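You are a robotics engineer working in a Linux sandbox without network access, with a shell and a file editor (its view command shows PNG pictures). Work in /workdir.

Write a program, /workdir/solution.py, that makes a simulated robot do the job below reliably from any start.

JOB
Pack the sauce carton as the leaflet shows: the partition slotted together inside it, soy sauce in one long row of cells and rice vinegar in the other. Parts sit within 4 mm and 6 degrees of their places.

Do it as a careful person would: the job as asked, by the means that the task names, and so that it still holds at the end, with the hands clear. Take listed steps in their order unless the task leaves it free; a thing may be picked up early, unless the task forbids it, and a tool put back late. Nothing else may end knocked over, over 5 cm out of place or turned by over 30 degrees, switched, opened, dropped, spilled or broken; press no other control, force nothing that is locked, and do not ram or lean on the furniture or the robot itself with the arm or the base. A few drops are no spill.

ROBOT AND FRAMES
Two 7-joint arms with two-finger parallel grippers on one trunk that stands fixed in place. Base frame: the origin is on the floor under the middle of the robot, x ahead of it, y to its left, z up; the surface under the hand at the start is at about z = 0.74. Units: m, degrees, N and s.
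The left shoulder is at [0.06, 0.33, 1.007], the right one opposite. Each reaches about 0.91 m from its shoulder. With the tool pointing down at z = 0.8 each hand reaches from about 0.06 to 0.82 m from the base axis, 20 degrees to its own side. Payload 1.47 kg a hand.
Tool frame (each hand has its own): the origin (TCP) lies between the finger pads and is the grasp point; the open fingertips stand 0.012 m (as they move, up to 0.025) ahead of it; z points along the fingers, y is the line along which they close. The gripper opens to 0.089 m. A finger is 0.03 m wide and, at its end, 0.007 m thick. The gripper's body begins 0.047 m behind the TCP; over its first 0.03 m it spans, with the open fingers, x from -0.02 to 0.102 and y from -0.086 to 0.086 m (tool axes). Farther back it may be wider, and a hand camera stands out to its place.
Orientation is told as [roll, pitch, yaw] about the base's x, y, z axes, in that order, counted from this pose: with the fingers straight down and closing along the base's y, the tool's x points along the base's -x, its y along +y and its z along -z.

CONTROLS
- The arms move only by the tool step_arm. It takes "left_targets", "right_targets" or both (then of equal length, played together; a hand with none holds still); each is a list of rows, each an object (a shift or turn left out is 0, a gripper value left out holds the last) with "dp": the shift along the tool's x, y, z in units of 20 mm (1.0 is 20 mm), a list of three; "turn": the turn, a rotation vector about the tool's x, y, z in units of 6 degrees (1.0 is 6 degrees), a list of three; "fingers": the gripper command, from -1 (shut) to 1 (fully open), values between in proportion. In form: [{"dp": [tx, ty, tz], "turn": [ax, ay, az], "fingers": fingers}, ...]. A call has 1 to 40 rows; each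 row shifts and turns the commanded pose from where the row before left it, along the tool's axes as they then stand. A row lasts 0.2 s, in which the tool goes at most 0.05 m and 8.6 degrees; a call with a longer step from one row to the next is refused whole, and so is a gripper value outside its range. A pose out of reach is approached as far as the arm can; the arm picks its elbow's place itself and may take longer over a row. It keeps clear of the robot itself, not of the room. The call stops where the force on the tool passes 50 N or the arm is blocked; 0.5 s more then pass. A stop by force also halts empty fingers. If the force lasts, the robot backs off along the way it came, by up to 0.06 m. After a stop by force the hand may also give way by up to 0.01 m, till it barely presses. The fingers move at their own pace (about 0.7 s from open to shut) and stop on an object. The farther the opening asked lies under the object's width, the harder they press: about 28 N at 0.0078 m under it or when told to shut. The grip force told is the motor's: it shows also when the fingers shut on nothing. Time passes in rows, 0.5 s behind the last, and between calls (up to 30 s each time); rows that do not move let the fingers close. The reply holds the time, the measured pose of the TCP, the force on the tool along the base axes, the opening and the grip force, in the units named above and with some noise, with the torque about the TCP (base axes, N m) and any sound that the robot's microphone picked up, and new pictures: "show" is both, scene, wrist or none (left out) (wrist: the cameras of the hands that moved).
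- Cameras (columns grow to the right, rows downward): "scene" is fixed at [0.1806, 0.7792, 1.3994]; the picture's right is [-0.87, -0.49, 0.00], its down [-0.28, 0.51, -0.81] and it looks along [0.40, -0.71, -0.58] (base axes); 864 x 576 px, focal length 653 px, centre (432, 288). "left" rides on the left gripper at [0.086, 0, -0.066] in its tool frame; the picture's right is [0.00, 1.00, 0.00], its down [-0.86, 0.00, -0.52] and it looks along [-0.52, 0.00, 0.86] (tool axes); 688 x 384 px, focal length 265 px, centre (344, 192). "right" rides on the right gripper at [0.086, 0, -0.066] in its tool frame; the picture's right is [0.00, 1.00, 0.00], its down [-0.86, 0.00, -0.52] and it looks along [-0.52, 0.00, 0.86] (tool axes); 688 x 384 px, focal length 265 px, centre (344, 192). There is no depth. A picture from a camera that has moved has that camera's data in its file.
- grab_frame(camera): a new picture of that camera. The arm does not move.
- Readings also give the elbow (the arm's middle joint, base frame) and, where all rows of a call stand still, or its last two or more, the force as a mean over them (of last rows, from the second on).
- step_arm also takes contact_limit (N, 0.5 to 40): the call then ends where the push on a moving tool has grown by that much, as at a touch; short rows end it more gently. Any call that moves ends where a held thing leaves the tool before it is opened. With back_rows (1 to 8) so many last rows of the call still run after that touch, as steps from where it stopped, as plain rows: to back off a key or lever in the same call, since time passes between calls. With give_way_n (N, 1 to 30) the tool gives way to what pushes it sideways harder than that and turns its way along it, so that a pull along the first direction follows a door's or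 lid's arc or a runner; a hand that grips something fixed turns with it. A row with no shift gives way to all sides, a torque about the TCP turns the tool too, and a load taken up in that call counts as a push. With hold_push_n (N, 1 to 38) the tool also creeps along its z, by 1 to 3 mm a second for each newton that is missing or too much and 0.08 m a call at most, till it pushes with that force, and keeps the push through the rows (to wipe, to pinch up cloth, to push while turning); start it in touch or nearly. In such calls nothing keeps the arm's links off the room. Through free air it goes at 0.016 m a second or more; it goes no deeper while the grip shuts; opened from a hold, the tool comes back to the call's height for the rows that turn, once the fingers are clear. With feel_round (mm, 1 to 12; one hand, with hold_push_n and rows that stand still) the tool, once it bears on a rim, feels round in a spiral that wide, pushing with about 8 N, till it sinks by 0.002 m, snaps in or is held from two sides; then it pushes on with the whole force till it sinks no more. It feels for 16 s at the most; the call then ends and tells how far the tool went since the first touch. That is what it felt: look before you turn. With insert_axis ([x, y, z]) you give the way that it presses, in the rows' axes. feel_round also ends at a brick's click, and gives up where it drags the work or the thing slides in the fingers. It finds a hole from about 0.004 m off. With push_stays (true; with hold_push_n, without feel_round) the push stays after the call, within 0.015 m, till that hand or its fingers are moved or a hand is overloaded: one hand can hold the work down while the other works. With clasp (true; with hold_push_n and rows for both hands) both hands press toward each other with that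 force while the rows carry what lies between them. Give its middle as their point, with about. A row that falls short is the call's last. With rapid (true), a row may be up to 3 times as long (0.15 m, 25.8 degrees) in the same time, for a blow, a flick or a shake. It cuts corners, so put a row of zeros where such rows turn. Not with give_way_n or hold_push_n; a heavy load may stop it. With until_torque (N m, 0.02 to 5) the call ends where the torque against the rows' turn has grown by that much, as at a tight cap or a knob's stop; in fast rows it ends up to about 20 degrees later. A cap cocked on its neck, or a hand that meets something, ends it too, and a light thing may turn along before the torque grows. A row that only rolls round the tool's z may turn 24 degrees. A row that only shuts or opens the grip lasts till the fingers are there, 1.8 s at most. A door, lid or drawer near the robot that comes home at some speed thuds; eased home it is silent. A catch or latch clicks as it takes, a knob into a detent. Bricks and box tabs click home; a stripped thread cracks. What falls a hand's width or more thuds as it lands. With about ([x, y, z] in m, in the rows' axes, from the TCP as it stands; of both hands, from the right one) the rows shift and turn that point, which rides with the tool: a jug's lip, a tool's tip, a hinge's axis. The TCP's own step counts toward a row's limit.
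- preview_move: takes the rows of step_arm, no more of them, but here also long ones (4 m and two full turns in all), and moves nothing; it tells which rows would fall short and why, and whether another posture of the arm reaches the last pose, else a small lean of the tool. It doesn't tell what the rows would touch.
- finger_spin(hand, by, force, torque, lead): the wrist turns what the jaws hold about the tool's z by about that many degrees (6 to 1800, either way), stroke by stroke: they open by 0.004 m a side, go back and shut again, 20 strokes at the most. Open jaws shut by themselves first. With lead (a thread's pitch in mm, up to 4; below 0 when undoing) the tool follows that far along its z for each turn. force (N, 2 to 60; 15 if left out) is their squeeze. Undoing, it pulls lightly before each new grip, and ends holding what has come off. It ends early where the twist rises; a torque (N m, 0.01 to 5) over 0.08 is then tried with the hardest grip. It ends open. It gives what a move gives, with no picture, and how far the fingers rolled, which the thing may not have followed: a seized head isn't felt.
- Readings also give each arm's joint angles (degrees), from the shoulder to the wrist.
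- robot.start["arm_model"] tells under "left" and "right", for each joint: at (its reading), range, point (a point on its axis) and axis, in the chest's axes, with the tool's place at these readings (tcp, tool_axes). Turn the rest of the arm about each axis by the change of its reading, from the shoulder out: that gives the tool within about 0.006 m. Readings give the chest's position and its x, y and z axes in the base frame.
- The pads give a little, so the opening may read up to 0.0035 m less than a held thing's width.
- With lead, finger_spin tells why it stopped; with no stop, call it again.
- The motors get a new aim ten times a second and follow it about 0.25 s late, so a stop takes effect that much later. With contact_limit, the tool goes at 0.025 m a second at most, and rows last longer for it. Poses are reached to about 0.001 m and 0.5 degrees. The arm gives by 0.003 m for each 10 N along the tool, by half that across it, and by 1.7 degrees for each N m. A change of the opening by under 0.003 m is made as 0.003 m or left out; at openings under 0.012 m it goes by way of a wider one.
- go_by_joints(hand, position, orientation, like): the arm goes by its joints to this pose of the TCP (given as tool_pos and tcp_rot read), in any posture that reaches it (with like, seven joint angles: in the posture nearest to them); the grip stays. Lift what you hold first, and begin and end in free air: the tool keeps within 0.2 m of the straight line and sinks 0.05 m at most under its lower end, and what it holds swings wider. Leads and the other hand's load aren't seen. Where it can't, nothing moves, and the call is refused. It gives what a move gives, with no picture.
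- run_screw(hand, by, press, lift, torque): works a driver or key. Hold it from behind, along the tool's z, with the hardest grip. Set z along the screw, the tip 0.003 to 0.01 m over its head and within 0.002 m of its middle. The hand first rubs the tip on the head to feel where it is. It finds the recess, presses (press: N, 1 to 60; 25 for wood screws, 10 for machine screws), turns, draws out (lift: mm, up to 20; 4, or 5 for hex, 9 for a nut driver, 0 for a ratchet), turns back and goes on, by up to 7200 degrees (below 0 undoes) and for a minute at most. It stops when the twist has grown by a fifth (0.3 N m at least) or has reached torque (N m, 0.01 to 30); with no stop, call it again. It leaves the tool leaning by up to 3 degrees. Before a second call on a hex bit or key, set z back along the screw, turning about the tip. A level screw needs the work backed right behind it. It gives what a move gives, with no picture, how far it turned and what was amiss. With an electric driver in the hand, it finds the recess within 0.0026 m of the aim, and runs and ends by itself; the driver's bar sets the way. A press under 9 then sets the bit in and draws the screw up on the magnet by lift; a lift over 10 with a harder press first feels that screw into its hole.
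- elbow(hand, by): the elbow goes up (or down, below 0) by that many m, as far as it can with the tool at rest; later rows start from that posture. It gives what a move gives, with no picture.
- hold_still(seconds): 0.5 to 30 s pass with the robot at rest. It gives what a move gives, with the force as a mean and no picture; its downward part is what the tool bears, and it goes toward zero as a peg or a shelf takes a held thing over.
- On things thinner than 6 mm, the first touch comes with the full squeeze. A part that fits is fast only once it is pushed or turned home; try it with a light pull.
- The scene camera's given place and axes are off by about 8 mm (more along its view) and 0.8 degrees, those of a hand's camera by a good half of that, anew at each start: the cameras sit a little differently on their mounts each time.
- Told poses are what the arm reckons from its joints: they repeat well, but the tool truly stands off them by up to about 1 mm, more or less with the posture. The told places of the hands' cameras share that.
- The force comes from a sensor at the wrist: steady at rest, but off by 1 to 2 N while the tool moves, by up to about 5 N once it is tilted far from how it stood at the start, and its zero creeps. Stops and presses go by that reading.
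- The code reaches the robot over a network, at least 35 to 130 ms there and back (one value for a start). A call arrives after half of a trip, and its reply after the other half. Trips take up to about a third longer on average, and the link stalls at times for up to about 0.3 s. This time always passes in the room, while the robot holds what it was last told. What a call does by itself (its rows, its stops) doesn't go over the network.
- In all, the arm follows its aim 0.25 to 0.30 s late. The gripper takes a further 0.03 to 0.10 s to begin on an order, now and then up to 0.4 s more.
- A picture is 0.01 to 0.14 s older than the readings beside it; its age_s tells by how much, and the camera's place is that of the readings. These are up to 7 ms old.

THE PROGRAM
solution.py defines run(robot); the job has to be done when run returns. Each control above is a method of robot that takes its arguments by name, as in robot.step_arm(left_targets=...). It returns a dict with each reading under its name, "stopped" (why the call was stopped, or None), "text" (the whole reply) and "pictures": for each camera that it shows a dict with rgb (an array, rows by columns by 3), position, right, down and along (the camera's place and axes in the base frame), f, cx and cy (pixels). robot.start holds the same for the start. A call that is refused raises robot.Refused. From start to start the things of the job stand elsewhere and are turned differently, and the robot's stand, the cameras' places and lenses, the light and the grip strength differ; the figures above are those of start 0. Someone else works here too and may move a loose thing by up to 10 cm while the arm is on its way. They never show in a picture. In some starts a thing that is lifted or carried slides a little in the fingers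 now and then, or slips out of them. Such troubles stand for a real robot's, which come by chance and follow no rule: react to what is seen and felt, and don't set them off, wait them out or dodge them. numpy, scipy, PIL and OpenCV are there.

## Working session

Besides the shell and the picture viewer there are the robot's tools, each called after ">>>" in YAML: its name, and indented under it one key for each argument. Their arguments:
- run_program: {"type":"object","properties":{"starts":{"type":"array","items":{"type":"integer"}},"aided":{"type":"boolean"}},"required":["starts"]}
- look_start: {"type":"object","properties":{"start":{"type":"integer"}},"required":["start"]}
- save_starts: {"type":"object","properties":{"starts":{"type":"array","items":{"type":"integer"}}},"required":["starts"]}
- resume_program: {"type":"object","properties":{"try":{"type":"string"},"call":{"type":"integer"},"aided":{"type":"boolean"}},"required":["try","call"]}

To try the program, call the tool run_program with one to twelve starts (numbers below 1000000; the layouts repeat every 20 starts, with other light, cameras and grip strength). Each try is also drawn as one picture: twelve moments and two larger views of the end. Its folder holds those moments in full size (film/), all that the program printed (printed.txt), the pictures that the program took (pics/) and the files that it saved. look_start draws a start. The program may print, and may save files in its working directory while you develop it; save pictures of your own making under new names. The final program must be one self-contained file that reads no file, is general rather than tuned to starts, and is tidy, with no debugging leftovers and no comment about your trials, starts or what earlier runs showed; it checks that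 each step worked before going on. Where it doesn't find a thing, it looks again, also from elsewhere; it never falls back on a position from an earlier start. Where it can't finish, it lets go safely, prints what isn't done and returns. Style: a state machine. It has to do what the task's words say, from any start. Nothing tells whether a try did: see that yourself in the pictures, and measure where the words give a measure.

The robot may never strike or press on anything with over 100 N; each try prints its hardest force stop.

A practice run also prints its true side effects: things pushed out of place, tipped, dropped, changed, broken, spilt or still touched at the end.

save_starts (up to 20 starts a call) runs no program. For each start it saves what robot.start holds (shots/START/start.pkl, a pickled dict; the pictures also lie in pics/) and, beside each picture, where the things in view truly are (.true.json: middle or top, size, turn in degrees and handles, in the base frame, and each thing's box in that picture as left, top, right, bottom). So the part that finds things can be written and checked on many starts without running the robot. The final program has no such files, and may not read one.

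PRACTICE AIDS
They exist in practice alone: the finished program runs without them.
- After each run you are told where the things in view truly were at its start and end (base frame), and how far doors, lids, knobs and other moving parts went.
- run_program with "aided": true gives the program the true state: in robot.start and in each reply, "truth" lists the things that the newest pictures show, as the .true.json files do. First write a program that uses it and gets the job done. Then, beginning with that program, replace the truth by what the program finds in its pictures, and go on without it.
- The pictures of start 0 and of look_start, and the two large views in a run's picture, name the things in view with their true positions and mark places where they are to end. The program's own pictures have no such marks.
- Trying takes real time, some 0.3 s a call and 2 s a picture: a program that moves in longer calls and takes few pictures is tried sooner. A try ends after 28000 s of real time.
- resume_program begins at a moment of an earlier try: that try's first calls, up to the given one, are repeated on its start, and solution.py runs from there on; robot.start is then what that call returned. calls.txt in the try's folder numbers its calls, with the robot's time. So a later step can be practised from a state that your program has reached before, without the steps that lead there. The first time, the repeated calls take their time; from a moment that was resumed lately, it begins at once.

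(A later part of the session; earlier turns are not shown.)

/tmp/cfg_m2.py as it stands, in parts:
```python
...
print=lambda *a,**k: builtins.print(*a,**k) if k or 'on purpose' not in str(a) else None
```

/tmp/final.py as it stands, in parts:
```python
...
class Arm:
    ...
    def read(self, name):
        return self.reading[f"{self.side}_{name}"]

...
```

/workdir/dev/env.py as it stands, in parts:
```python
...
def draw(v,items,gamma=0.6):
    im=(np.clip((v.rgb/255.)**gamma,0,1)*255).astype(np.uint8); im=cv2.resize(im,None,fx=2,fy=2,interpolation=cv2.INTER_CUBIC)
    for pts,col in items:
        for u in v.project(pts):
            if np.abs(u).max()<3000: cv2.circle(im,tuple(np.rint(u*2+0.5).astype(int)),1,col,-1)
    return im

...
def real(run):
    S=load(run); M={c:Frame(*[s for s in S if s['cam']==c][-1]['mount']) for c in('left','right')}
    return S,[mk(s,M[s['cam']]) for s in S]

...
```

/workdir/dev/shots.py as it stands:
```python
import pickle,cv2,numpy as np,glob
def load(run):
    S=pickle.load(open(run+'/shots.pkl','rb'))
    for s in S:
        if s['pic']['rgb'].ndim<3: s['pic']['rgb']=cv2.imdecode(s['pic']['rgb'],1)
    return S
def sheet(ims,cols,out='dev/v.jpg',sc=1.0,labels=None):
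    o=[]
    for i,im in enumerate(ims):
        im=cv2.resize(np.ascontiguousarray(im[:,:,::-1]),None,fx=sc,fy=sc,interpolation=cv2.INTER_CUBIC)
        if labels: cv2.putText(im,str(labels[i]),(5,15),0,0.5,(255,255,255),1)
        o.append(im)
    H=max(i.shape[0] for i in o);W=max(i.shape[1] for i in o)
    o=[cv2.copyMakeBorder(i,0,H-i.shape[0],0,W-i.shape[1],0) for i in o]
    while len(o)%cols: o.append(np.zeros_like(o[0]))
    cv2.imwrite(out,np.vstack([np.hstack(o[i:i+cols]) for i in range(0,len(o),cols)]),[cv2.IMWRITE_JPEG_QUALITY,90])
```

>>> run_program:
  starts: [219,224,226,227,156,163]

```text
start 219: the program ran to its end; ended at 1017 s after 587 calls; force stops 0; side effects: none; picture: runs/039_start219/film.png
truly, at the start (base frame, m): open sauce carton middle [0.351, 0.032, 0.773], turned 122.0 degrees; long partition strip middle [0.379, 0.424, 0.795], turned -86.0 degrees; short partition strip middle [0.323, 0.362, 0.795], turned -86.0 degrees; short partition strip middle [0.44, 0.486, 0.795], turned -86.0 degrees; short partition strip middle [0.261, 0.474, 0.795], turned -86.0 degrees; soy sauce bottle middle [0.347, -0.21, 0.815], turned -51.0 degrees; soy sauce bottle middle [0.252, -0.193, 0.815], turned -167.0 degrees; soy sauce bottle middle [0.457, -0.212, 0.815], turned 57.0 degrees; soy sauce bottle middle [0.518, -0.031, 0.815], turned 148.0 degrees; rice vinegar bottle middle [0.663, -0.14, 0.815], turned -172.0 degrees; rice vinegar bottle middle [0.28, -0.31, 0.815], turned 54.0 degrees; rice vinegar bottle middle [0.421, -0.303, 0.815], turned -10.0 degrees; rice vinegar bottle middle [0.549, 0.152, 0.815], turned -80.0 degrees; strip holder middle [0.354, 0.422, 0.753], turned -86.0 degrees; leaflet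 middle [0.743, 0.162, 0.873], turned -98.0 degrees
truly, at the end (base frame, m): open sauce carton middle [0.35, 0.031, 0.773], turned 121.0 degrees; long partition strip middle [0.349, 0.031, 0.789], turned 121.0 degrees; short partition strip middle [0.349, 0.031, 0.789], turned -149.0 degrees; short partition strip middle [0.32, 0.08, 0.789], turned -149.0 degrees; short partition strip middle [0.378, -0.016, 0.789], turned -149.0 degrees; soy sauce bottle middle [0.359, 0.071, 0.819], turned -22.0 degrees; soy sauce bottle middle [0.388, 0.022, 0.819], turned -156.0 degrees; soy sauce bottle middle [0.418, -0.027, 0.819], turned 86.0 degrees; soy sauce bottle middle [0.33, 0.118, 0.819], turned 175.0 degrees; rice vinegar bottle middle [0.369, -0.056, 0.819], turned -148.0 degrees; rice vinegar bottle middle [0.34, -0.007, 0.819], turned 91.0 degrees; rice vinegar bottle middle [0.31, 0.041, 0.819], turned 44.0 degrees; rice vinegar bottle middle [0.28, 0.088, 0.819], turned -63.0 degrees; strip holder middle [0.354, 0.422, 0.753], turned -86.0 degrees
INSERT: the long strip does not go down into its place
PICK: the strip holder has moved
PICK: the right arm did not get to its pose: stopped in row 6 (right hand): the held thing left the tool; the commanded pose is now the measured one
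The carton is packed.

start 224: the program ran to its end; ended at 3600 s after 1797 calls; force stops 0; side effects: none; picture: runs/039_start224/film.png
truly, at the start (base frame, m): open sauce carton middle [0.578, 0.069, 0.773], turned -90.0 degrees; long partition strip middle [0.576, 0.372, 0.795], turned -82.0 degrees; short partition strip middle [0.525, 0.307, 0.795], turned -82.0 degrees; short partition strip middle [0.633, 0.438, 0.795], turned -82.0 degrees; short partition strip middle [0.454, 0.414, 0.795], turned -82.0 degrees; soy sauce bottle middle [0.444, 0.006, 0.815], turned 115.0 degrees; soy sauce bottle middle [0.702, -0.224, 0.815], turned -2.0 degrees; soy sauce bottle middle [0.516, -0.166, 0.815], turned 119.0 degrees; soy sauce bottle middle [0.61, -0.134, 0.815], turned 41.0 degrees; rice vinegar bottle middle [0.869, -0.349, 0.815], turned -131.0 degrees; rice vinegar bottle middle [0.702, 0.023, 0.815], turned 142.0 degrees; rice vinegar bottle middle [0.432, -0.085, 0.815], turned 142.0 degrees; rice vinegar bottle middle [0.716, -0.076, 0.815], turned 145.0 degrees; strip holder middle [0.552, 0.369, 0.753], turned -82.0 degrees
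truly, at the end (base frame, m): open sauce carton middle [0.577, 0.074, 0.773], turned -90.0 degrees; long partition strip middle [0.576, 0.073, 0.789], turned 89.0 degrees; short partition strip middle [0.577, 0.074, 0.789], turned -1.0 degrees; short partition strip middle [0.577, 0.13, 0.789], turned -180.0 degrees; short partition strip middle [0.576, 0.017, 0.789], turned -178.0 degrees; soy sauce bottle middle [0.606, 0.158, 0.819], turned 114.0 degrees; soy sauce bottle middle [0.606, 0.045, 0.819], turned 23.0 degrees; soy sauce bottle middle [0.66, 0.029, 0.764], turned -174.0 degrees; soy sauce bottle middle [0.608, 0.1, 0.819], turned 59.0 degrees; rice vinegar bottle middle [0.869, -0.349, 0.815], turned -131.0 degrees; rice vinegar bottle middle [0.579, -0.202, 0.815], turned -78.0 degrees; rice vinegar bottle middle [0.432, -0.085, 0.815], turned 142.0 degrees; rice vinegar bottle middle [0.773, -0.166, 0.815], turned 137.0 degrees; strip holder middle [0.552, 0.369, 0.753], turned -82.0 degrees
CARRY: the carton has moved
INSERT: the left arm did not get to its pose: stopped in row 2 (left hand): the held thing left the tool; the commanded pose is now the measured one
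INSERT: the long strip does not go down into its place
INSERT: the long strip does not go down into its place
INSERT: the long strip does not go down into its place
INSERT: the long strip does not go down into its place
INSERT: the long strip does not go down into its place
INSERT: the long strip does not go down into its place
INSERT: the long strip does not go down into its place
RECOVER: the left arm did not get to its pose: stopped in row 6 (left hand): the held thing left the tool; the commanded pose is now the measured one
PICK: the strip holder has moved
Not done: the next soy sauce bottle is out of reach; 1 x soy sauce bottle not packed; 4 x rice vinegar bottle not packed

start 226: the program ran to its end; ended at 1016 s after 539 calls; force stops 0; side effects: none; picture: runs/039_start226/film.png
truly, at the start (base frame, m): open sauce carton middle [0.473, -0.037, 0.773], turned -1.0 degrees; long partition strip middle [0.54, 0.362, 0.795], turned -88.0 degrees; short partition strip middle [0.482, 0.302, 0.795], turned -88.0 degrees; short partition strip middle [0.603, 0.422, 0.795], turned -88.0 degrees; short partition strip middle [0.423, 0.416, 0.795], turned -88.0 degrees; soy sauce bottle middle [0.378, 0.163, 0.815], turned -126.0 degrees; soy sauce bottle middle [0.589, -0.318, 0.815], turned -21.0 degrees; soy sauce bottle middle [0.423, -0.45, 0.815], turned 169.0 degrees; soy sauce bottle middle [0.547, -0.181, 0.815], turned -70.0 degrees; rice vinegar bottle middle [0.387, -0.16, 0.815], turned -109.0 degrees; rice vinegar bottle middle [0.643, 0.073, 0.815], turned 175.0 degrees; rice vinegar bottle middle [0.647, -0.178, 0.815], turned -86.0 degrees; rice vinegar bottle middle [0.521, -0.429, 0.815], turned -89.0 degrees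; strip holder middle [0.515, 0.361, 0.753], turned -88.0 degrees; leaflet middle [0.832, 0.01, 0.873], turned -86.0 degrees
truly, at the end (base frame, m): open sauce carton middle [0.471, -0.035, 0.773], turned -1.0 degrees; long partition strip middle [0.47, -0.036, 0.789], turned 179.0 degrees; short partition strip middle [0.469, -0.035, 0.789], turned -91.0 degrees; short partition strip middle [0.413, -0.034, 0.789], turned 89.0 degrees; short partition strip middle [0.526, -0.037, 0.789], turned 89.0 degrees; soy sauce bottle middle [0.5, -0.008, 0.819], turned -150.0 degrees; soy sauce bottle middle [0.442, -0.006, 0.819], turned 18.0 degrees; soy sauce bottle middle [0.387, -0.006, 0.819], turned -128.0 degrees; soy sauce bottle middle [0.556, -0.009, 0.819], turned -54.0 degrees; rice vinegar bottle middle [0.555, -0.066, 0.819], turned -108.0 degrees; rice vinegar bottle middle [0.499, -0.064, 0.819], turned 173.0 degrees; rice vinegar bottle middle [0.442, -0.062, 0.819], turned -54.0 degrees; rice vinegar bottle middle [0.385, -0.061, 0.819], turned -37.0 degrees; strip holder middle [0.515, 0.361, 0.753], turned -88.0 degrees
PICK: the strip holder has moved
The carton is packed.

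start 227: the program ran to its end; ended at 1013 s after 527 calls; force stops 0; side effects: none; picture: runs/039_start227/film.png
truly, at the start (base frame, m): open sauce carton middle [0.536, 0.033, 0.773], turned -65.0 degrees; long partition strip middle [0.445, 0.366, 0.795], turned -98.0 degrees; short partition strip middle [0.378, 0.317, 0.795], turned -98.0 degrees; short partition strip middle [0.517, 0.415, 0.795], turned -98.0 degrees; short partition strip middle [0.339, 0.439, 0.795], turned -98.0 degrees; soy sauce bottle middle [0.625, -0.192, 0.815], turned 80.0 degrees; soy sauce bottle middle [0.324, -0.255, 0.815], turned -1.0 degrees; soy sauce bottle middle [0.356, -0.402, 0.815], turned -53.0 degrees; soy sauce bottle middle [0.387, 0.085, 0.815], turned 161.0 degrees; rice vinegar bottle middle [0.532, -0.205, 0.815], turned -24.0 degrees; rice vinegar bottle middle [0.36, 0.003, 0.815], turned 139.0 degrees; rice vinegar bottle middle [0.597, -0.295, 0.815], turned -36.0 degrees; rice vinegar bottle middle [0.386, -0.137, 0.815], turned -35.0 degrees; strip holder middle [0.42, 0.369, 0.753], turned -98.0 degrees; leaflet middle [0.772, -0.042, 0.873], turned -90.0 degrees
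truly, at the end (base frame, m): open sauce carton middle [0.536, 0.034, 0.773], turned -66.0 degrees; long partition strip middle [0.536, 0.033, 0.789], turned 114.0 degrees; short partition strip middle [0.536, 0.034, 0.789], turned -156.0 degrees; short partition strip middle [0.559, -0.017, 0.789], turned -156.0 degrees; short partition strip middle [0.513, 0.084, 0.789], turned -156.0 degrees; soy sauce bottle middle [0.549, 0.071, 0.819], turned 105.0 degrees; soy sauce bottle middle [0.572, 0.02, 0.819], turned 22.0 degrees; soy sauce bottle middle [0.596, -0.032, 0.819], turned -11.0 degrees; soy sauce bottle middle [0.526, 0.122, 0.819], turned 154.0 degrees; rice vinegar bottle middle [0.521, -0.003, 0.819], turned -6.0 degrees; rice vinegar bottle middle [0.474, 0.1, 0.819], turned 136.0 degrees; rice vinegar bottle middle [0.544, -0.055, 0.819], turned -10.0 degrees; rice vinegar bottle middle [0.498, 0.048, 0.819], turned -25.0 degrees; strip holder middle [0.42, 0.369, 0.753], turned -98.0 degrees
CARRY: the carton has moved
PICK: the strip holder has moved
CARRY: the carton has moved
PICK: the strip holder has moved
The carton is packed.

start 156: the program ran to its end; ended at 879 s after 491 calls; force stops 0; side effects: none; picture: runs/039_start156/film.png
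truly, at the start (base frame, m): open sauce carton middle [0.381, 0.016, 0.773], turned -149.0 degrees; long partition strip middle [0.384, 0.306, 0.795], turned -97.0 degrees; short partition strip middle [0.456, 0.355, 0.795], turned -97.0 degrees; short partition strip middle [0.278, 0.378, 0.795], turned -97.0 degrees; soy sauce bottle middle [0.32, -0.276, 0.815], turned -179.0 degrees; soy sauce bottle middle [0.266, -0.419, 0.815], turned 108.0 degrees; soy sauce bottle middle [0.279, -0.194, 0.815], turned -14.0 degrees; soy sauce bottle middle [0.43, -0.419, 0.815], turned -19.0 degrees; rice vinegar bottle middle [0.436, -0.175, 0.815], turned -118.0 degrees; rice vinegar bottle middle [0.558, -0.081, 0.815], turned 89.0 degrees; rice vinegar bottle middle [0.411, -0.294, 0.815], turned -66.0 degrees; rice vinegar bottle middle [0.526, -0.153, 0.815], turned -26.0 degrees; strip holder middle [0.36, 0.309, 0.753], turned -97.0 degrees; leaflet middle [0.752, -0.02, 0.873], turned -83.0 degrees
truly, at the end (base frame, m): open sauce carton middle [0.378, 0.015, 0.773], turned -149.0 degrees; long partition strip middle [0.377, 0.014, 0.789], turned -149.0 degrees; short partition strip middle [0.377, 0.014, 0.789], turned -59.0 degrees; short partition strip middle [0.33, -0.015, 0.789], turned 121.0 degrees; short partition strip middle [0.426, 0.044, 0.789], turned -58.0 degrees; soy sauce bottle middle [0.416, 0.005, 0.819], turned -145.0 degrees; soy sauce bottle middle [0.32, -0.054, 0.819], turned 179.0 degrees; soy sauce bottle middle [0.464, 0.035, 0.819], turned -4.0 degrees; soy sauce bottle middle [0.368, -0.026, 0.819], turned 39.0 degrees; rice vinegar bottle middle [0.435, 0.082, 0.819], turned -92.0 degrees; rice vinegar bottle middle [0.386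, 0.053, 0.819], turned 112.0 degrees; rice vinegar bottle middle [0.291, -0.006, 0.819], turned -18.0 degrees; rice vinegar bottle middle [0.339, 0.024, 0.819], turned 9.0 degrees; strip holder middle [0.36, 0.309, 0.753], turned -97.0 degrees
PICK: the strip holder has moved
The carton is packed.

start 163: the program ran to its end; ended at 881 s after 486 calls; force stops 0; side effects: none; picture: runs/039_start163/film.png
truly, at the start (base frame, m): open sauce carton middle [0.593, 0.008, 0.773], turned -100.0 degrees; long partition strip middle [0.56, 0.354, 0.795], turned -67.0 degrees; short partition strip middle [0.527, 0.277, 0.795], turned -67.0 degrees; short partition strip middle [0.597, 0.432, 0.795], turned -67.0 degrees; short partition strip middle [0.431, 0.363, 0.795], turned -67.0 degrees; soy sauce bottle middle [0.396, -0.247, 0.815], turned 0.0 degrees; soy sauce bottle middle [0.764, -0.321, 0.815], turned 154.0 degrees; soy sauce bottle middle [0.465, -0.124, 0.815], turned 106.0 degrees; soy sauce bottle middle [0.446, -0.33, 0.815], turned -109.0 degrees; rice vinegar bottle middle [0.71, -0.464, 0.815], turned -9.0 degrees; rice vinegar bottle middle [0.402, 0.004, 0.815], turned -128.0 degrees; rice vinegar bottle middle [0.6, -0.214, 0.815], turned -173.0 degrees; rice vinegar bottle middle [0.451, -0.489, 0.815], turned -136.0 degrees; strip holder middle [0.537, 0.344, 0.753], turned -67.0 degrees; leaflet middle [0.861, 0.123, 0.873], turned -84.0 degrees
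truly, at the end (base frame, m): open sauce carton middle [0.594, 0.009, 0.773], turned -100.0 degrees; long partition strip middle [0.594, 0.009, 0.789], turned -100.0 degrees; short partition strip middle [0.594, 0.009, 0.789], turned -10.0 degrees; short partition strip middle [0.603, 0.064, 0.789], turned -10.0 degrees; short partition strip middle [0.584, -0.046, 0.789], turned -9.0 degrees; soy sauce bottle middle [0.626, 0.031, 0.819], turned 20.0 degrees; soy sauce bottle middle [0.607, -0.079, 0.819], turned 178.0 degrees; soy sauce bottle middle [0.636, 0.088, 0.819], turned 115.0 degrees; soy sauce bottle middle [0.616, -0.024, 0.819], turned -97.0 degrees; rice vinegar bottle middle [0.562, -0.015, 0.819], turned 42.0 degrees; rice vinegar bottle middle [0.58, 0.096, 0.819], turned -133.0 degrees; rice vinegar bottle middle [0.57, 0.043, 0.819], turned -150.0 degrees; rice vinegar bottle middle [0.552, -0.071, 0.819], turned -86.0 degrees
CARRY: the carton has moved
PICK: the strip holder has moved
CARRY: the right arm did not get to its pose: stopped in row 6 (right hand): the held thing left the tool; the commanded pose is now the measured one
The carton is packed.
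```

```bash
cd /workdir; for n in 219 224; do echo == $n; grep -v -E '^     seen|^   end|^LOWS|^peak' runs/039_start$n/log.txt | cut -c1-165 | awk '{k=$1" "$2; if ($1=="blocked" && ++b>14) next; print}' | head -110; done
```

```text
== 219
survey t 42.2 cpu 4.4 shots 0 7 carton (array([0.349, 0.033]), -58) {'long': 0, 'short': 0, 'soy': 0, 'vinegar': 0} packed 0 lying 0 twist []  -> EXAMINE
examine t 93.6 cpu 7.6 shots 8 15 carton (array([0.35 , 0.032]), -58) {'long': 1, 'short': 3, 'soy': 4, 'vinegar': 4} packed 0 lying 0 twist []  -> CHOOSE
   MOVED carton [-0.014  0.017] packed 0 call 45
long [0.379 0.423] (0.0,) left pitch 0 wind 257 t 93.6 call 45 shot 16
    blocked 1 shot 19 call 65
    carry slide 0.3 tilt 1.0 score 0.94 INSERT shot 21
    blocked 2 shot 21 call 75
    carry slide 0.7 tilt 1.5 score 0.95 INSERT shot 23
    blocked 3 shot 23 call 86
    carry slide 5.0 tilt 2.8 score 0.94 INSERT shot 25
    blocked 4 shot 25 call 96
    carry slide 5.1 tilt 3.3 score 0.94 INSERT shot 27
  !! insert t=181.2 call 106 shot 27: Setback('the long strip does not go down into its place') [0.356 0.024 0.909]
recover -> CARRY t 185.9 []
    carry slide 5.0 tilt 5.5 score 0.95 INSERT shot 29
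survey t 241.7 cpu 4.3 shots 30 37 carton (array([0.351, 0.032]), -58) {'long': 1, 'short': 3, 'soy': 4, 'vinegar': 4} packed 0 lying 0 twist []  -> EXAMINE
examine t 275.1 cpu 4.8 shots 38 42 carton (array([0.351, 0.032]), -58) {'long': 1, 'short': 3, 'soy': 4, 'vinegar': 4} packed 0 lying 0 twist []  -> CHOOSE
long [0.379 0.424] (0.0,) left pitch 0 wind 257 t 275.1 call 152 shot 43
    stand looks 5
short [0.323 0.362] (0,) left pitch 0 wind 266 t 334.0 call 188 shot 53
short [0.26  0.473] (1,) left pitch 0 wind 238 t 371.4 call 213 shot 58
   MOVED holder [-0.072 -0.032] packed 3 call 237
short [0.512 0.52 ] (-1,) left pitch 0 wind 250 t 406.8 call 237 shot 63
  !! pick t=411.5 call 239 shot 63: Moved('the strip holder has moved') [0.513 0.52  0.902]
recover -> SURVEY t 415.8 []
survey t 454.8 cpu 4.5 shots 64 71 carton (array([0.35 , 0.031]), -58) {'long': 0, 'short': 1, 'soy': 4, 'vinegar': 4} packed 3 lying 0 twist [0, -1]  -> EXAMINE
examine t 487.2 cpu 4.8 shots 72 76 carton (array([0.349, 0.031]), -58) {'long': 0, 'short': 1, 'soy': 4, 'vinegar': 4} packed 3 lying 0 twist [0, 0]  -> CHOOSE
short [0.44  0.486] (-1,) left pitch 0 wind 251 t 487.2 call 277 shot 77
    carry slide 6.0 tilt 0.0 score 0.94 INSERT shot 80
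soy [ 0.518 -0.031] (-1.5,) right pitch 0 wind 179 t 531.2 call 303 shot 82
soy [ 0.347 -0.21 ] (-0.5,) right pitch 0 wind 180 t 565.5 call 322 shot 87
   DROP soy row 1 [ 0.348 -0.175  1.03 ] call 333
recover -> SURVEY t 585.0 []
survey t 617.7 cpu 4.3 shots 90 97 carton (array([0.35 , 0.032]), -58) {'long': 0, 'short': 0, 'soy': 2, 'vinegar': 4} packed 5 lying 0 twist [0, 0, -1]  -> EXAMINE
examine t 635.5 cpu 4.2 shots 98 100 carton (array([0.35 , 0.031]), -58) {'long': 0, 'short': 0, 'soy': 3, 'vinegar': 4} packed 5 lying 0 twist [0, 0, -1]  -> CHOOSE
soy [ 0.352 -0.207] (-0.5,) right pitch 0 wind 180 t 635.5 call 364 shot 101
soy [ 0.252 -0.192] (0.5,) right pitch 0 wind 180 t 674.1 call 385 shot 106
soy [ 0.457 -0.212] (1.5,) right pitch 0 wind 180 t 703.1 call 404 shot 111
      stop: stopped in row 6 (right hand): the held thing left the tool; the commanded pose is now the measured one
  !! pick t=714.2 call 412 shot 112: Setback('the right arm did not get to its pose: stopped in row 6 (right hand): the held thing left the tool; the commanded pose 
recover -> SURVEY t 718.9 []
survey t 747.5 cpu 4.4 shots 113 120 carton (array([0.35 , 0.032]), -58) {'long': 0, 'short': 0, 'soy': 0, 'vinegar': 4} packed 7 lying 0 twist [0, 0, -1]  -> EXAMIN
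examine t 765.2 cpu 4.3 shots 121 123 carton (array([0.35 , 0.032]), -58) {'long': 0, 'short': 0, 'soy': 1, 'vinegar': 4} packed 7 lying 0 twist [0, 0, -1]  -> CHOOS
soy [ 0.46 -0.21] (1.5,) right pitch 0 wind 179 t 765.2 call 439 shot 124
vinegar [0.549 0.152] (-1.5,) right pitch 15 wind 180 t 802.8 call 459 shot 129
vinegar [ 0.421 -0.303] (-0.5,) right pitch 0 wind 180 t 831.6 call 477 shot 134
vinegar [ 0.28 -0.31] (0.5,) right pitch 0 wind 180 t 860.7 call 495 shot 139
   DROP vinegar row 1 [ 0.288 -0.272  1.03 ] call 506
recover -> SURVEY t 879.7 []
survey t 913.2 cpu 4.2 shots 142 149 carton (array([0.349, 0.03 ]), -58) {'long': 0, 'short': 0, 'soy': 0, 'vinegar': 1} packed 10 lying 0 twist [0, 0, -1]  -> EXAMI
examine t 930.8 cpu 4.3 shots 150 152 carton (array([0.35 , 0.031]), -58) {'long': 0, 'short': 0, 'soy': 0, 'vinegar': 2} packed 10 lying 0 twist [0, -1, -1]  -> CHO
vinegar [ 0.285 -0.309] (0.5,) right pitch 0 wind 180 t 930.8 call 536 shot 153
vinegar [ 0.662 -0.139] (1.5,) right pitch 0 wind 180 t 968.8 call 557 shot 158
inspect [] shot 165
finish -> DONE t 1017.4 []
== 224
survey t 41.7 cpu 4.4 shots 0 7 carton (array([0.58 , 0.067]), -90) {'long': 0, 'short': 0, 'soy': 0, 'vinegar': 0} packed 0 lying 0 twist []  -> EXAMINE
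examine t 91.3 cpu 7.6 shots 8 15 carton (array([0.579, 0.069]), -90) {'long': 1, 'short': 3, 'soy': 4, 'vinegar': 4} packed 0 lying 0 twist []  -> CHOOSE
   MOVED carton [ 0.017 -0.04 ] packed 0 call 40
long [0.576 0.372] (0.0,) left pitch 0 wind 273 t 91.3 call 40 shot 16
  !! carry t=125.7 call 54 shot 19: Moved('the carton has moved') [0.561 0.108 0.924]
recover -> SURVEY t 130.2 []
survey t 150.7 cpu 3.4 shots 20 23 carton (array([0.578, 0.068]), -90) {'long': 0, 'short': 3, 'soy': 4, 'vinegar': 4} packed 0 lying 0 twist []  -> EXAMINE
examine t 170.4 cpu 0.2 shots 24 26 carton (array([0.579, 0.068]), -90) {'long': 0, 'short': 3, 'soy': 4, 'vinegar': 4} packed 0 lying 0 twist []  -> CARRY
    blocked 1 shot 28 call 88
    carry slide 21.4 tilt 1.3 score 0.46 INSERT shot 30
    blocked 1 shot 30 call 97
    carry slide 21.4 tilt 1.3 score 0.44 INSERT shot 32
    blocked 2 shot 32 call 106
    carry slide 21.4 tilt 1.3 score 0.45 INSERT shot 34
    blocked 3 shot 34 call 115
    carry slide 21.4 tilt 1.3 score 0.39 INSERT shot 36
    blocked 4 shot 36 call 123
    carry slide 30.5 tilt 2.1 score 0.49 INSERT shot 38
      stop: stopped in row 2 (left hand): the held thing left the tool; the commanded pose is now the measured one
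  !! insert t=266.7 call 130 shot 38: Setback('the left arm did not get to its pose: stopped in row 2 (left hand): the held thing left the tool; the commanded pose i
recover -> SURVEY t 272.5 []
survey t 305.7 cpu 4.5 shots 39 46 carton (array([0.579, 0.075]), -90) {'long': 0, 'short': 3, 'soy': 4, 'vinegar': 4} packed 0 lying 0 twist []  -> EXAMINE
examine t 340.2 cpu 4.8 shots 47 51 carton (array([0.579, 0.074]), -90) {'long': 1, 'short': 3, 'soy': 4, 'vinegar': 4} packed 0 lying 0 twist []  -> CHOOSE
long [0.577 0.371] (0.0,) left pitch 0 wind 273 t 340.2 call 166 shot 52
    blocked 1 shot 55 call 185
    blocked 2 shot 57 call 195
    carry slide 0.9 tilt -1.5 score 0.96 INSERT shot 59
    blocked 3 shot 59 call 205
    carry slide 1.7 tilt -2.3 score 0.94 INSERT shot 61
    blocked 4 shot 61 call 215
    carry slide 2.2 tilt -3.3 score 0.93 INSERT shot 63
  !! insert t=432.3 call 225 shot 63: Setback('the long strip does not go down into its place') [0.578 0.085 0.906]
recover -> CARRY t 436.3 []
    carry slide 2.8 tilt -3.5 score 0.89 INSERT shot 65
    blocked 1 shot 65 call 237
    carry slide 2.9 tilt -4.8 score 0.94 INSERT shot 67
survey t 507.6 cpu 4.5 shots 68 75 carton (array([0.578, 0.075]), -90) {'long': 1, 'short': 3, 'soy': 4, 'vinegar': 4} packed 0 lying 0 twist []  -> EXAMINE
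examine t 541.9 cpu 4.8 shots 76 80 carton (array([0.579, 0.074]), -90) {'long': 1, 'short': 3, 'soy': 4, 'vinegar': 4} packed 0 lying 0 twist []  -> CHOOSE
long [0.577 0.371] (0.0,) left pitch 0 wind 273 t 541.9 call 280 shot 81
    carry slide 26.2 tilt 1.2 score 0.82 INSERT shot 84
survey t 613.3 cpu 4.4 shots 85 92 carton (array([0.578, 0.074]), -90) {'long': 1, 'short': 3, 'soy': 4, 'vinegar': 4} packed 0 lying 0 twist []  -> EXAMINE
examine t 648.2 cpu 5.0 shots 93 97 carton (array([0.579, 0.074]), -90) {'long': 1, 'short': 3, 'soy': 4, 'vinegar': 4} packed 0 lying 0 twist []  -> CHOOSE
long [0.577 0.372] (0.0,) left pitch 0 wind 273 t 648.2 call 330 shot 98
    carry slide 5.2 tilt 0.3 score 0.95 INSERT shot 101
    blocked 1 shot 101 call 351
    carry slide 5.2 tilt 0.0 score 0.95 INSERT shot 103
    blocked 2 shot 103 call 361
    carry slide 5.5 tilt -0.5 score 0.95 INSERT shot 105
    blocked 3 shot 105 call 371
    carry slide 5.9 tilt -1.3 score 0.94 INSERT shot 107
    blocked 4 shot 107 call 381
    carry slide 6.2 tilt -2.0 score 0.94 INSERT shot 109
  !! insert t=745.6 call 391 shot 109: Setback('the long strip does not go down into its place') [0.579 0.084 0.911]
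recover -> CARRY t 749.7 []
    carry slide 6.6 tilt -2.3 score 0.93 INSERT shot 111
    carry slide 6.8 tilt -3.0 score 0.93 INSERT shot 113
    carry slide 7.2 tilt -3.5 score 0.92 INSERT shot 115
    carry slide 7.5 tilt -3.5 score 0.87 INSERT shot 117
    carry slide 7.8 tilt -4.8 score 0.94 INSERT shot 119
survey t 863.6 cpu 4.4 shots 120 127 carton (array([0.579, 0.075]), -90) {'long': 1, 'short': 3, 'soy': 4, 'vinegar': 4} packed 0 lying 0 twist []  -> EXAMINE
examine t 896.3 cpu 4.6 shots 128 132 carton (array([0.579, 0.074]), -90) {'long': 0, 'short': 3, 'soy': 4, 'vinegar': 4} packed 0 lying 0 twist []  -> SEEK
  seek -> CHOOSE cpu 14.3 shots 133 137 call 486 [0.0883, 0.0887]
choose -> SURVEY t 916.2 []
survey t 963.7 cpu 5.0 shots 138 143 carton (array([0.579, 0.075]), -90) {'long': 0, 'short': 3, 'soy': 4, 'vinegar': 4} packed 0 lying 0 twist []  -> EXAMINE
examine t 998.4 cpu 6.0 shots 144 148 carton (array([0.579, 0.074]), -90) {'long': 1, 'short': 3, 'soy': 4, 'vinegar': 4} packed 0 lying 0 twist []  -> CHOOSE
long [0.577 0.371] (0.0,) left pitch 0 wind 273 t 998.4 call 517 shot 149
    carry slide 8.2 tilt -0.5 score 0.91 INSERT shot 152
    carry slide 8.5 tilt -1.2 score 0.92 INSERT shot 154
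    carry slide 8.7 tilt -1.7 score 0.92 INSERT shot 156
    carry slide 9.3 tilt -2.7 score 0.92 INSERT shot 158
    carry slide 9.4 tilt -3.3 score 0.91 INSERT shot 160
  !! insert t=1091.3 call 576 shot 160: Setback('the long strip does not go down into its place') [0.578 0.085 0.914]
recover -> CARRY t 1095.3 []
    carry slide 10.0 tilt -3.5 score 0.89 INSERT shot 162
    carry slide 10.2 tilt -3.5 score 0.85 INSERT shot 164
    carry slide 10.4 tilt -4.7 score 0.92 INSERT shot 166
survey t 1180.7 cpu 4.5 shots 167 174 carton (array([0.578, 0.074]), -90) {'long': 1, 'short': 3, 'soy': 4, 'vinegar': 4} packed 0 lying 0 twist []  -> EXAMINE
examine t 1214.8 cpu 4.9 shots 175 179 carton (array([0.579, 0.074]), -90) {'long': 1, 'short': 3, 'soy': 4, 'vinegar': 4} packed 0 lying 0 twist []  -> CHOOSE
long [0.577 0.371] (0.0,) left pitch 0 wind 273 t 1214.8 call 640 shot 180
    carry slide 0.5 tilt -1.0 score 0.87 INSERT shot 185
    carry slide 1.2 tilt -2.0 score 0.86 INSERT shot 187
    carry slide 1.8 tilt -2.7 score 0.86 INSERT shot 189
    carry slide 2.2 tilt -3.5 score 0.86 INSERT shot 191
  !! insert t=1307.4 call 700 shot 191: Setback('the long strip does not go down into its place') [0.578 0.085 0.905]
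recover -> CARRY t 1311.3 []
    carry slide 2.7 tilt -3.5 score 0.85 INSERT shot 193
    carry slide 3.2 tilt -4.8 score 0.88 INSERT shot 195
survey t 1388.3 cpu 4.3 shots 196 203 carton (array([0.578, 0.075]), -90) {'long': 1, 'short': 3, 'soy': 4, 'vinegar': 4} packed 0 lying 0 twist []  -> EXAMINE
examine t 1422.6 cpu 5.0 shots 204 208 carton (array([0.579, 0.074]), -90) {'long': 1, 'short': 3, 'soy': 4, 'vinegar': 4} packed 0 lying 0 twist []  -> CHOOSE
long [0.577 0.371] (0.0,) left pitch 0 wind 273 t 1422.6 call 755 shot 209
    carry slide 3.4 tilt -1.3 score 0.86 INSERT shot 216
    carry slide 3.6 tilt -1.8 score 0.87 INSERT shot 218
    carry slide 4.2 tilt -2.5 score 0.87 INSERT shot 220
  !! insert t=1517.2 call 814 shot 220: Setback('the long strip does not go down into its place') [0.579 0.085 0.908]
recover -> CARRY t 1521.2 []
    carry slide 4.6 tilt -3.3 score 0.86 INSERT shot 222
    carry slide 5.1 tilt -3.5 score 0.84 INSERT shot 224
    carry slide 5.4 tilt -4.3 score 0.88 INSERT shot 226
survey t 1611.6 cpu 4.3 shots 227 234 carton (array([0.578, 0.074]), -90) {'long': 1, 'short': 3, 'soy': 4, 'vinegar': 4} packed 0 lying 0 twist []  -> EXAMINE
examine t 1644.9 cpu 5.0 shots 235 239 carton (array([0.579, 0.074]), -90) {'long': 1, 'short': 3, 'soy': 4, 'vinegar': 4} packed 0 lying 0 twist []  -> CHOOSE
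long [0.577 0.372] (0.0,) left pitch 0 wind 273 t 1644.9 call 879 shot 240
    carry slide 1.1 tilt -1.5 score 0.95 INSERT shot 247
    carry slide 1.4 tilt -2.3 score 0.94 INSERT shot 249
    carry slide 1.8 tilt -2.8 score 0.93 INSERT shot 251
  !! insert t=1738.7 call 938 shot 251: Setback('the long strip does not go down into its place') [0.577 0.085 0.906]
recover -> CARRY t 1742.6 []
    carry slide 2.0 tilt -3.2 score 0.87 INSERT shot 253
    carry slide 2.6 tilt -3.5 score 0.92 INSERT shot 255
    carry slide 3.3 tilt -3.5 score 0.86 INSERT shot 257
survey t 1828.9 cpu 4.5 shots 258 265 carton (array([0.579, 0.075]), -90) {'long': 1, 'short': 3, 'soy': 4, 'vinegar': 4} packed 0 lying 0 twist []  -> EXAMINE
```

```bash
cd /workdir && sed -n '76,100p;164,190p' runs/039_start224/calls.txt | cut -c1-260; ls runs/039_start224 runs/039_start224/pics | head -30
```

```text
76 174.8 s step_arm
77 176.6 s elbow
78 177.4 s step_arm
79 183.0 s step_arm
80 185.7 s step_arm
81 186.6 s step_arm
82 188.2 s step_arm
83 189.0 s step_arm
84 190.6 s step_arm
85 192.1 s step_arm
86 193.1 s step_arm
87 194.1 s step_arm
88 195.2 s step_arm
89 196.0 s step_arm
90 204.0 s step_arm
91 207.3 s step_arm
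92 208.1 s step_arm
93 210.8 s step_arm
94 211.9 s step_arm
95 212.7 s step_arm
96 214.1 s step_arm
97 215.1 s step_arm
98 215.9 s step_arm
99 219.1 s step_arm
100 220.6 s step_arm
164 336.3 s step_arm
165 339.3 s step_arm
166 340.2 s step_arm
167 350.8 s step_arm
168 351.6 s step_arm
169 352.4 s step_arm
170 353.6 s step_arm
171 354.4 s step_arm
172 356.6 s step_arm
173 357.9 s step_arm
174 358.7 s step_arm
175 360.6 s step_arm
176 361.4 s step_arm
177 368.3 s step_arm
178 370.6 s step_arm
179 371.4 s step_arm
180 373.0 s step_arm
181 373.9 s step_arm
182 375.0 s step_arm
183 376.4 s step_arm
184 378.1 s step_arm
185 379.5 s step_arm
186 380.3 s step_arm
187 382.4 s step_arm
188 383.8 s step_arm
189 384.6 s step_arm
190 386.3 s step_arm
runs/039_start224:
calls.txt
film
film.png
log.txt
pics
printed.txt
shots.pkl
solution.py

runs/039_start224/pics:
000_left.json
000_left.png
000_right.json
000_right.png
000_scene.json
000_scene.png
005_left.json
005_left.png
008_left.json
008_left.png
010_left.json
010_left.png
014_left.json
014_left.png
018_right.json
018_right.png
020_right.json
020_right.png
024_right.json
```

```bash
cd /workdir && cat > /tmp/t.py <<'E'
exec(open('/workdir/dev/env.py').read())
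S,V=real('runs/039_start224')
ims=[]
for i in (17,28,29,52,53,55):
    s=S[i]; print(i,s['tag'],np.round(s['p'],4),round(s['w'],4),[(t['name'][:6],t['centre'],t['yaw'],t['tilt']) for t in s['truth'] if 'long' in t['name'] or 'carton' in t['name']])
    im=draw(V[i],[]); im=cv2.resize(im,None,fx=0.5,fy=0.5,interpolation=cv2.INTER_AREA); cv2.putText(im,str(i),(10,30),0,1,(255,0,0),2); ims.append(im)
cv2.imwrite('/tmp/a.png',np.vstack([np.hstack(ims[k:k+2]) for k in (0,2,4)])[...,::-1])
E
python3 /tmp/t.py; grep -v -E '^     seen|^   end|^LOWS|^peak|blocked|carry slide' runs/039_start224/log.txt | cut -c1-165 | tail -62
```

```text
17 pick long [0.5769 0.3714 0.8322] 0.004 []
28 carry long [0.5777 0.0681 0.9238] 0.004 []
29 carry long [0.5789 0.0756 0.9039] 0.0037 []
52 pick long [0.5763 0.3719 0.9029] 0.0341 []
53 pick long [0.5767 0.3714 0.8323] 0.004 []
55 carry long [0.5785 0.073  0.9244] 0.004 []
survey t 2255.7 cpu 4.3 shots 324 331 carton (array([0.578, 0.073]), -90) {'long': 0, 'short': 1, 'soy': 4, 'vinegar': 4} packed 3 lying 0 twist [0, 0]  -> EXAMINE
examine t 2291.1 cpu 4.8 shots 332 336 carton (array([0.579, 0.072]), -90) {'long': 0, 'short': 1, 'soy': 4, 'vinegar': 4} packed 3 lying 0 twist [0, 0]  -> CHOOSE
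short [0.633 0.438] (-1,) left pitch 0 wind 267 t 2291.1 call 1236 shot 337
soy [0.444 0.005] (-1.5,) right pitch 15 wind 180 t 2338.5 call 1263 shot 342
soy [ 0.61  -0.135] (-0.5,) right pitch 15 wind 180 t 2380.3 call 1284 shot 347
soy [ 0.516 -0.167] (0.5,) right pitch 0 wind 180 t 2409.6 call 1302 shot 352
   DROP soy row 7 [0.606 0.043 1.014] call 1313
recover -> SURVEY t 2430.8 []
survey t 2461.6 cpu 4.4 shots 355 362 carton (array([0.577, 0.073]), -90) {'long': 0, 'short': 0, 'soy': 1, 'vinegar': 4} packed 6 lying 0 twist [0, 0, 0]  -> EXAMIN
examine t 2479.5 cpu 4.2 shots 363 365 carton (array([0.577, 0.073]), -91) {'long': 0, 'short': 0, 'soy': 1, 'vinegar': 3} packed 6 lying 0 twist [-1, 3, 0]  -> SEEK
      fit 0.46 lean 90 [0.66  0.029 0.764] None shot 373
      fit 0.29 lean 90 [ 0.757 -0.054  0.764] None shot 376
  seek -> CHOOSE cpu 16.1 shots 366 376 call 1363 [0.0887, 0.0883]
vinegar [0.733 0.017] None left pitch 20 wind 135 
  TO SPOT [ 0.537 -0.136  0.764] lean 90 fallen 1 hold z 0.024 p 110 pick p 19 r 0 w 135 cpu 1.9 t 2555.9 call 1363 shot 377
      fit 0.59 lean 90 [ 0.758 -0.054  0.763] None shot 377
survey t 2640.3 cpu 4.5 shots 383 390 carton (array([0.577, 0.074]), -90) {'long': 0, 'short': 0, 'soy': 2, 'vinegar': 4} packed 6 lying 2 twist [-1, 3, 0]  -> EXAMI
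examine t 2659.8 cpu 4.3 shots 391 393 carton (array([0.577, 0.072]), -91) {'long': 0, 'short': 0, 'soy': 1, 'vinegar': 3} packed 6 lying 0 twist [-1, 3, 1]  -> SEEK
      fit 0.09 lean 104 [0.67  0.025 0.75 ] None shot 401
      fit 0.19 lean 71 [0.657 0.065 0.75 ] None shot 403
      fit 0.51 lean 89 [ 0.602 -0.135  0.763] None shot 408
  seek -> CHOOSE cpu 16.6 shots 394 408 call 1453 [0.0887, 0.0883]
choose -> SURVEY t 2754.3 []
survey t 2788.0 cpu 5.0 shots 409 414 carton (array([0.577, 0.073]), -91) {'long': 0, 'short': 0, 'soy': 1, 'vinegar': 4} packed 6 lying 1 twist [-1, 3, 1]  -> EXAMI
examine t 2808.3 cpu 5.3 shots 415 417 carton (array([0.577, 0.072]), -91) {'long': 0, 'short': 0, 'soy': 1, 'vinegar': 3} packed 6 lying 0 twist [-1, 3, 0]  -> SEEK
      fit 0.44 lean 90 [0.661 0.029 0.763] None shot 425
      fit 0.52 lean 88 [ 0.603 -0.136  0.762] None shot 430
  seek -> CHOOSE cpu 16.5 shots 418 430 call 1505 [0.0887, 0.0883]
vinegar [ 0.528 -0.136] None right pitch -29 wind 200 
  TO SPOT [ 0.58 -0.2   0.74] lean 0 fallen 1 hold z 0.060 p 59 pick p -28 r 0 w 200 cpu 1.0 t 2894.8 call 1505 shot 431
      fit 0.42 lean 89 [ 0.6   -0.137  0.762] None shot 431
survey t 2975.1 cpu 4.0 shots 435 442 carton (array([0.577, 0.072]), -91) {'long': 0, 'short': 0, 'soy': 2, 'vinegar': 4} packed 6 lying 2 twist [-1, 3, 0]  -> EXAMI
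examine t 2993.8 cpu 3.9 shots 443 445 carton (array([0.577, 0.074]), -90) {'long': 0, 'short': 0, 'soy': 1, 'vinegar': 4} packed 6 lying 0 twist [-1, 3, 0]  -> SEEK
      fit 0.22 lean 90 [0.66  0.027 0.762] None shot 453
  seek -> CHOOSE cpu 8.2 shots 446 453 call 1575 [0.0887, 0.0887]
choose -> SURVEY t 3052.4 []
survey t 3087.4 cpu 4.9 shots 454 459 carton (array([0.578, 0.073]), -91) {'long': 0, 'short': 0, 'soy': 1, 'vinegar': 4} packed 6 lying 0 twist [-1, 3, 0]  -> EXAMI
examine t 3107.4 cpu 5.7 shots 460 462 carton (array([0.578, 0.072]), -91) {'long': 0, 'short': 0, 'soy': 1, 'vinegar': 4} packed 6 lying 0 twist [-1, 3, 0]  -> SEEK
      fit 0.25 lean 96 [0.66  0.031 0.758] None shot 470
  seek -> CHOOSE cpu 8.7 shots 463 470 call 1616 [0.0887, 0.0887]
soy [ 0.701 -0.226] (0.5,) right pitch 0 wind 180 t 3164.8 call 1616 shot 471
vinegar [ 0.715 -0.078] None right pitch 15 wind 180 
  TO SPOT [ 0.772 -0.168  0.74 ] lean 0 fallen 0 hold z 0.140 p 14 pick p 14 r 0 w 180 cpu 1.6 t 3205.3 call 1637 shot 476
survey t 3263.5 cpu 4.6 shots 480 487 carton (array([0.578, 0.073]), -91) {'long': 0, 'short': 0, 'soy': 1, 'vinegar': 4} packed 7 lying 1 twist [-1, 3, 0]  -> EXAMI
examine t 3281.5 cpu 4.4 shots 488 490 carton (array([0.577, 0.073]), -91) {'long': 0, 'short': 0, 'soy': 0, 'vinegar': 4} packed 7 lying 0 twist [-1, 3, 0]  -> SEEK
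      fit 0.02 lean 98 [0.648 0.028 0.76 ] None shot 494
  seek -> CHOOSE cpu 6.9 shots 491 494 call 1688 [0.0887, 0.0887]
choose -> SURVEY t 3324.0 []
survey t 3356.9 cpu 5.1 shots 495 500 carton (array([0.577, 0.073]), -91) {'long': 0, 'short': 0, 'soy': 0, 'vinegar': 4} packed 7 lying 0 twist [-1, 3, 0]  -> EXAMI
examine t 3377.2 cpu 5.4 shots 501 503 carton (array([0.577, 0.072]), -91) {'long': 0, 'short': 0, 'soy': 0, 'vinegar': 4} packed 7 lying 0 twist [-1, 3, 0]  -> SEEK
      fit 0.14 lean 70 [0.666 0.02  0.764] None shot 509
      fit 0.04 lean 96 [0.653 0.038 0.766] None shot 513
      fit 0.10 lean 74 [ 0.614 -0.012  0.788] None shot 518
  seek -> CHOOSE cpu 9.2 shots 504 518 call 1742 [0.0887, 0.0887]
choose -> SURVEY t 3459.6 []
survey t 3492.9 cpu 5.9 shots 519 524 carton (array([0.577, 0.073]), -91) {'long': 0, 'short': 0, 'soy': 0, 'vinegar': 4} packed 7 lying 0 twist [-1, 3, 0]  -> EXAMI
examine t 3511.6 cpu 6.3 shots 525 527 carton (array([0.578, 0.072]), -91) {'long': 0, 'short': 0, 'soy': 0, 'vinegar': 4} packed 7 lying 0 twist [-1, 3, 1]  -> SEEK
      fit 0.12 lean 92 [0.662 0.065 0.786] None shot 535
      fit 0.30 lean 91 [0.66  0.027 0.76 ] None shot 539
  seek -> CHOOSE cpu 8.2 shots 528 539 call 1792 [0.0887, 0.0887]
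choose -> FINISH t 3589.1 ['the next soy sauce bottle is out of reach']
finish -> DONE t 3600.3 ['the next soy sauce bottle is out of reach', '1 x soy sauce bottle not packed', '4 x rice vinegar bottle not packed']
```

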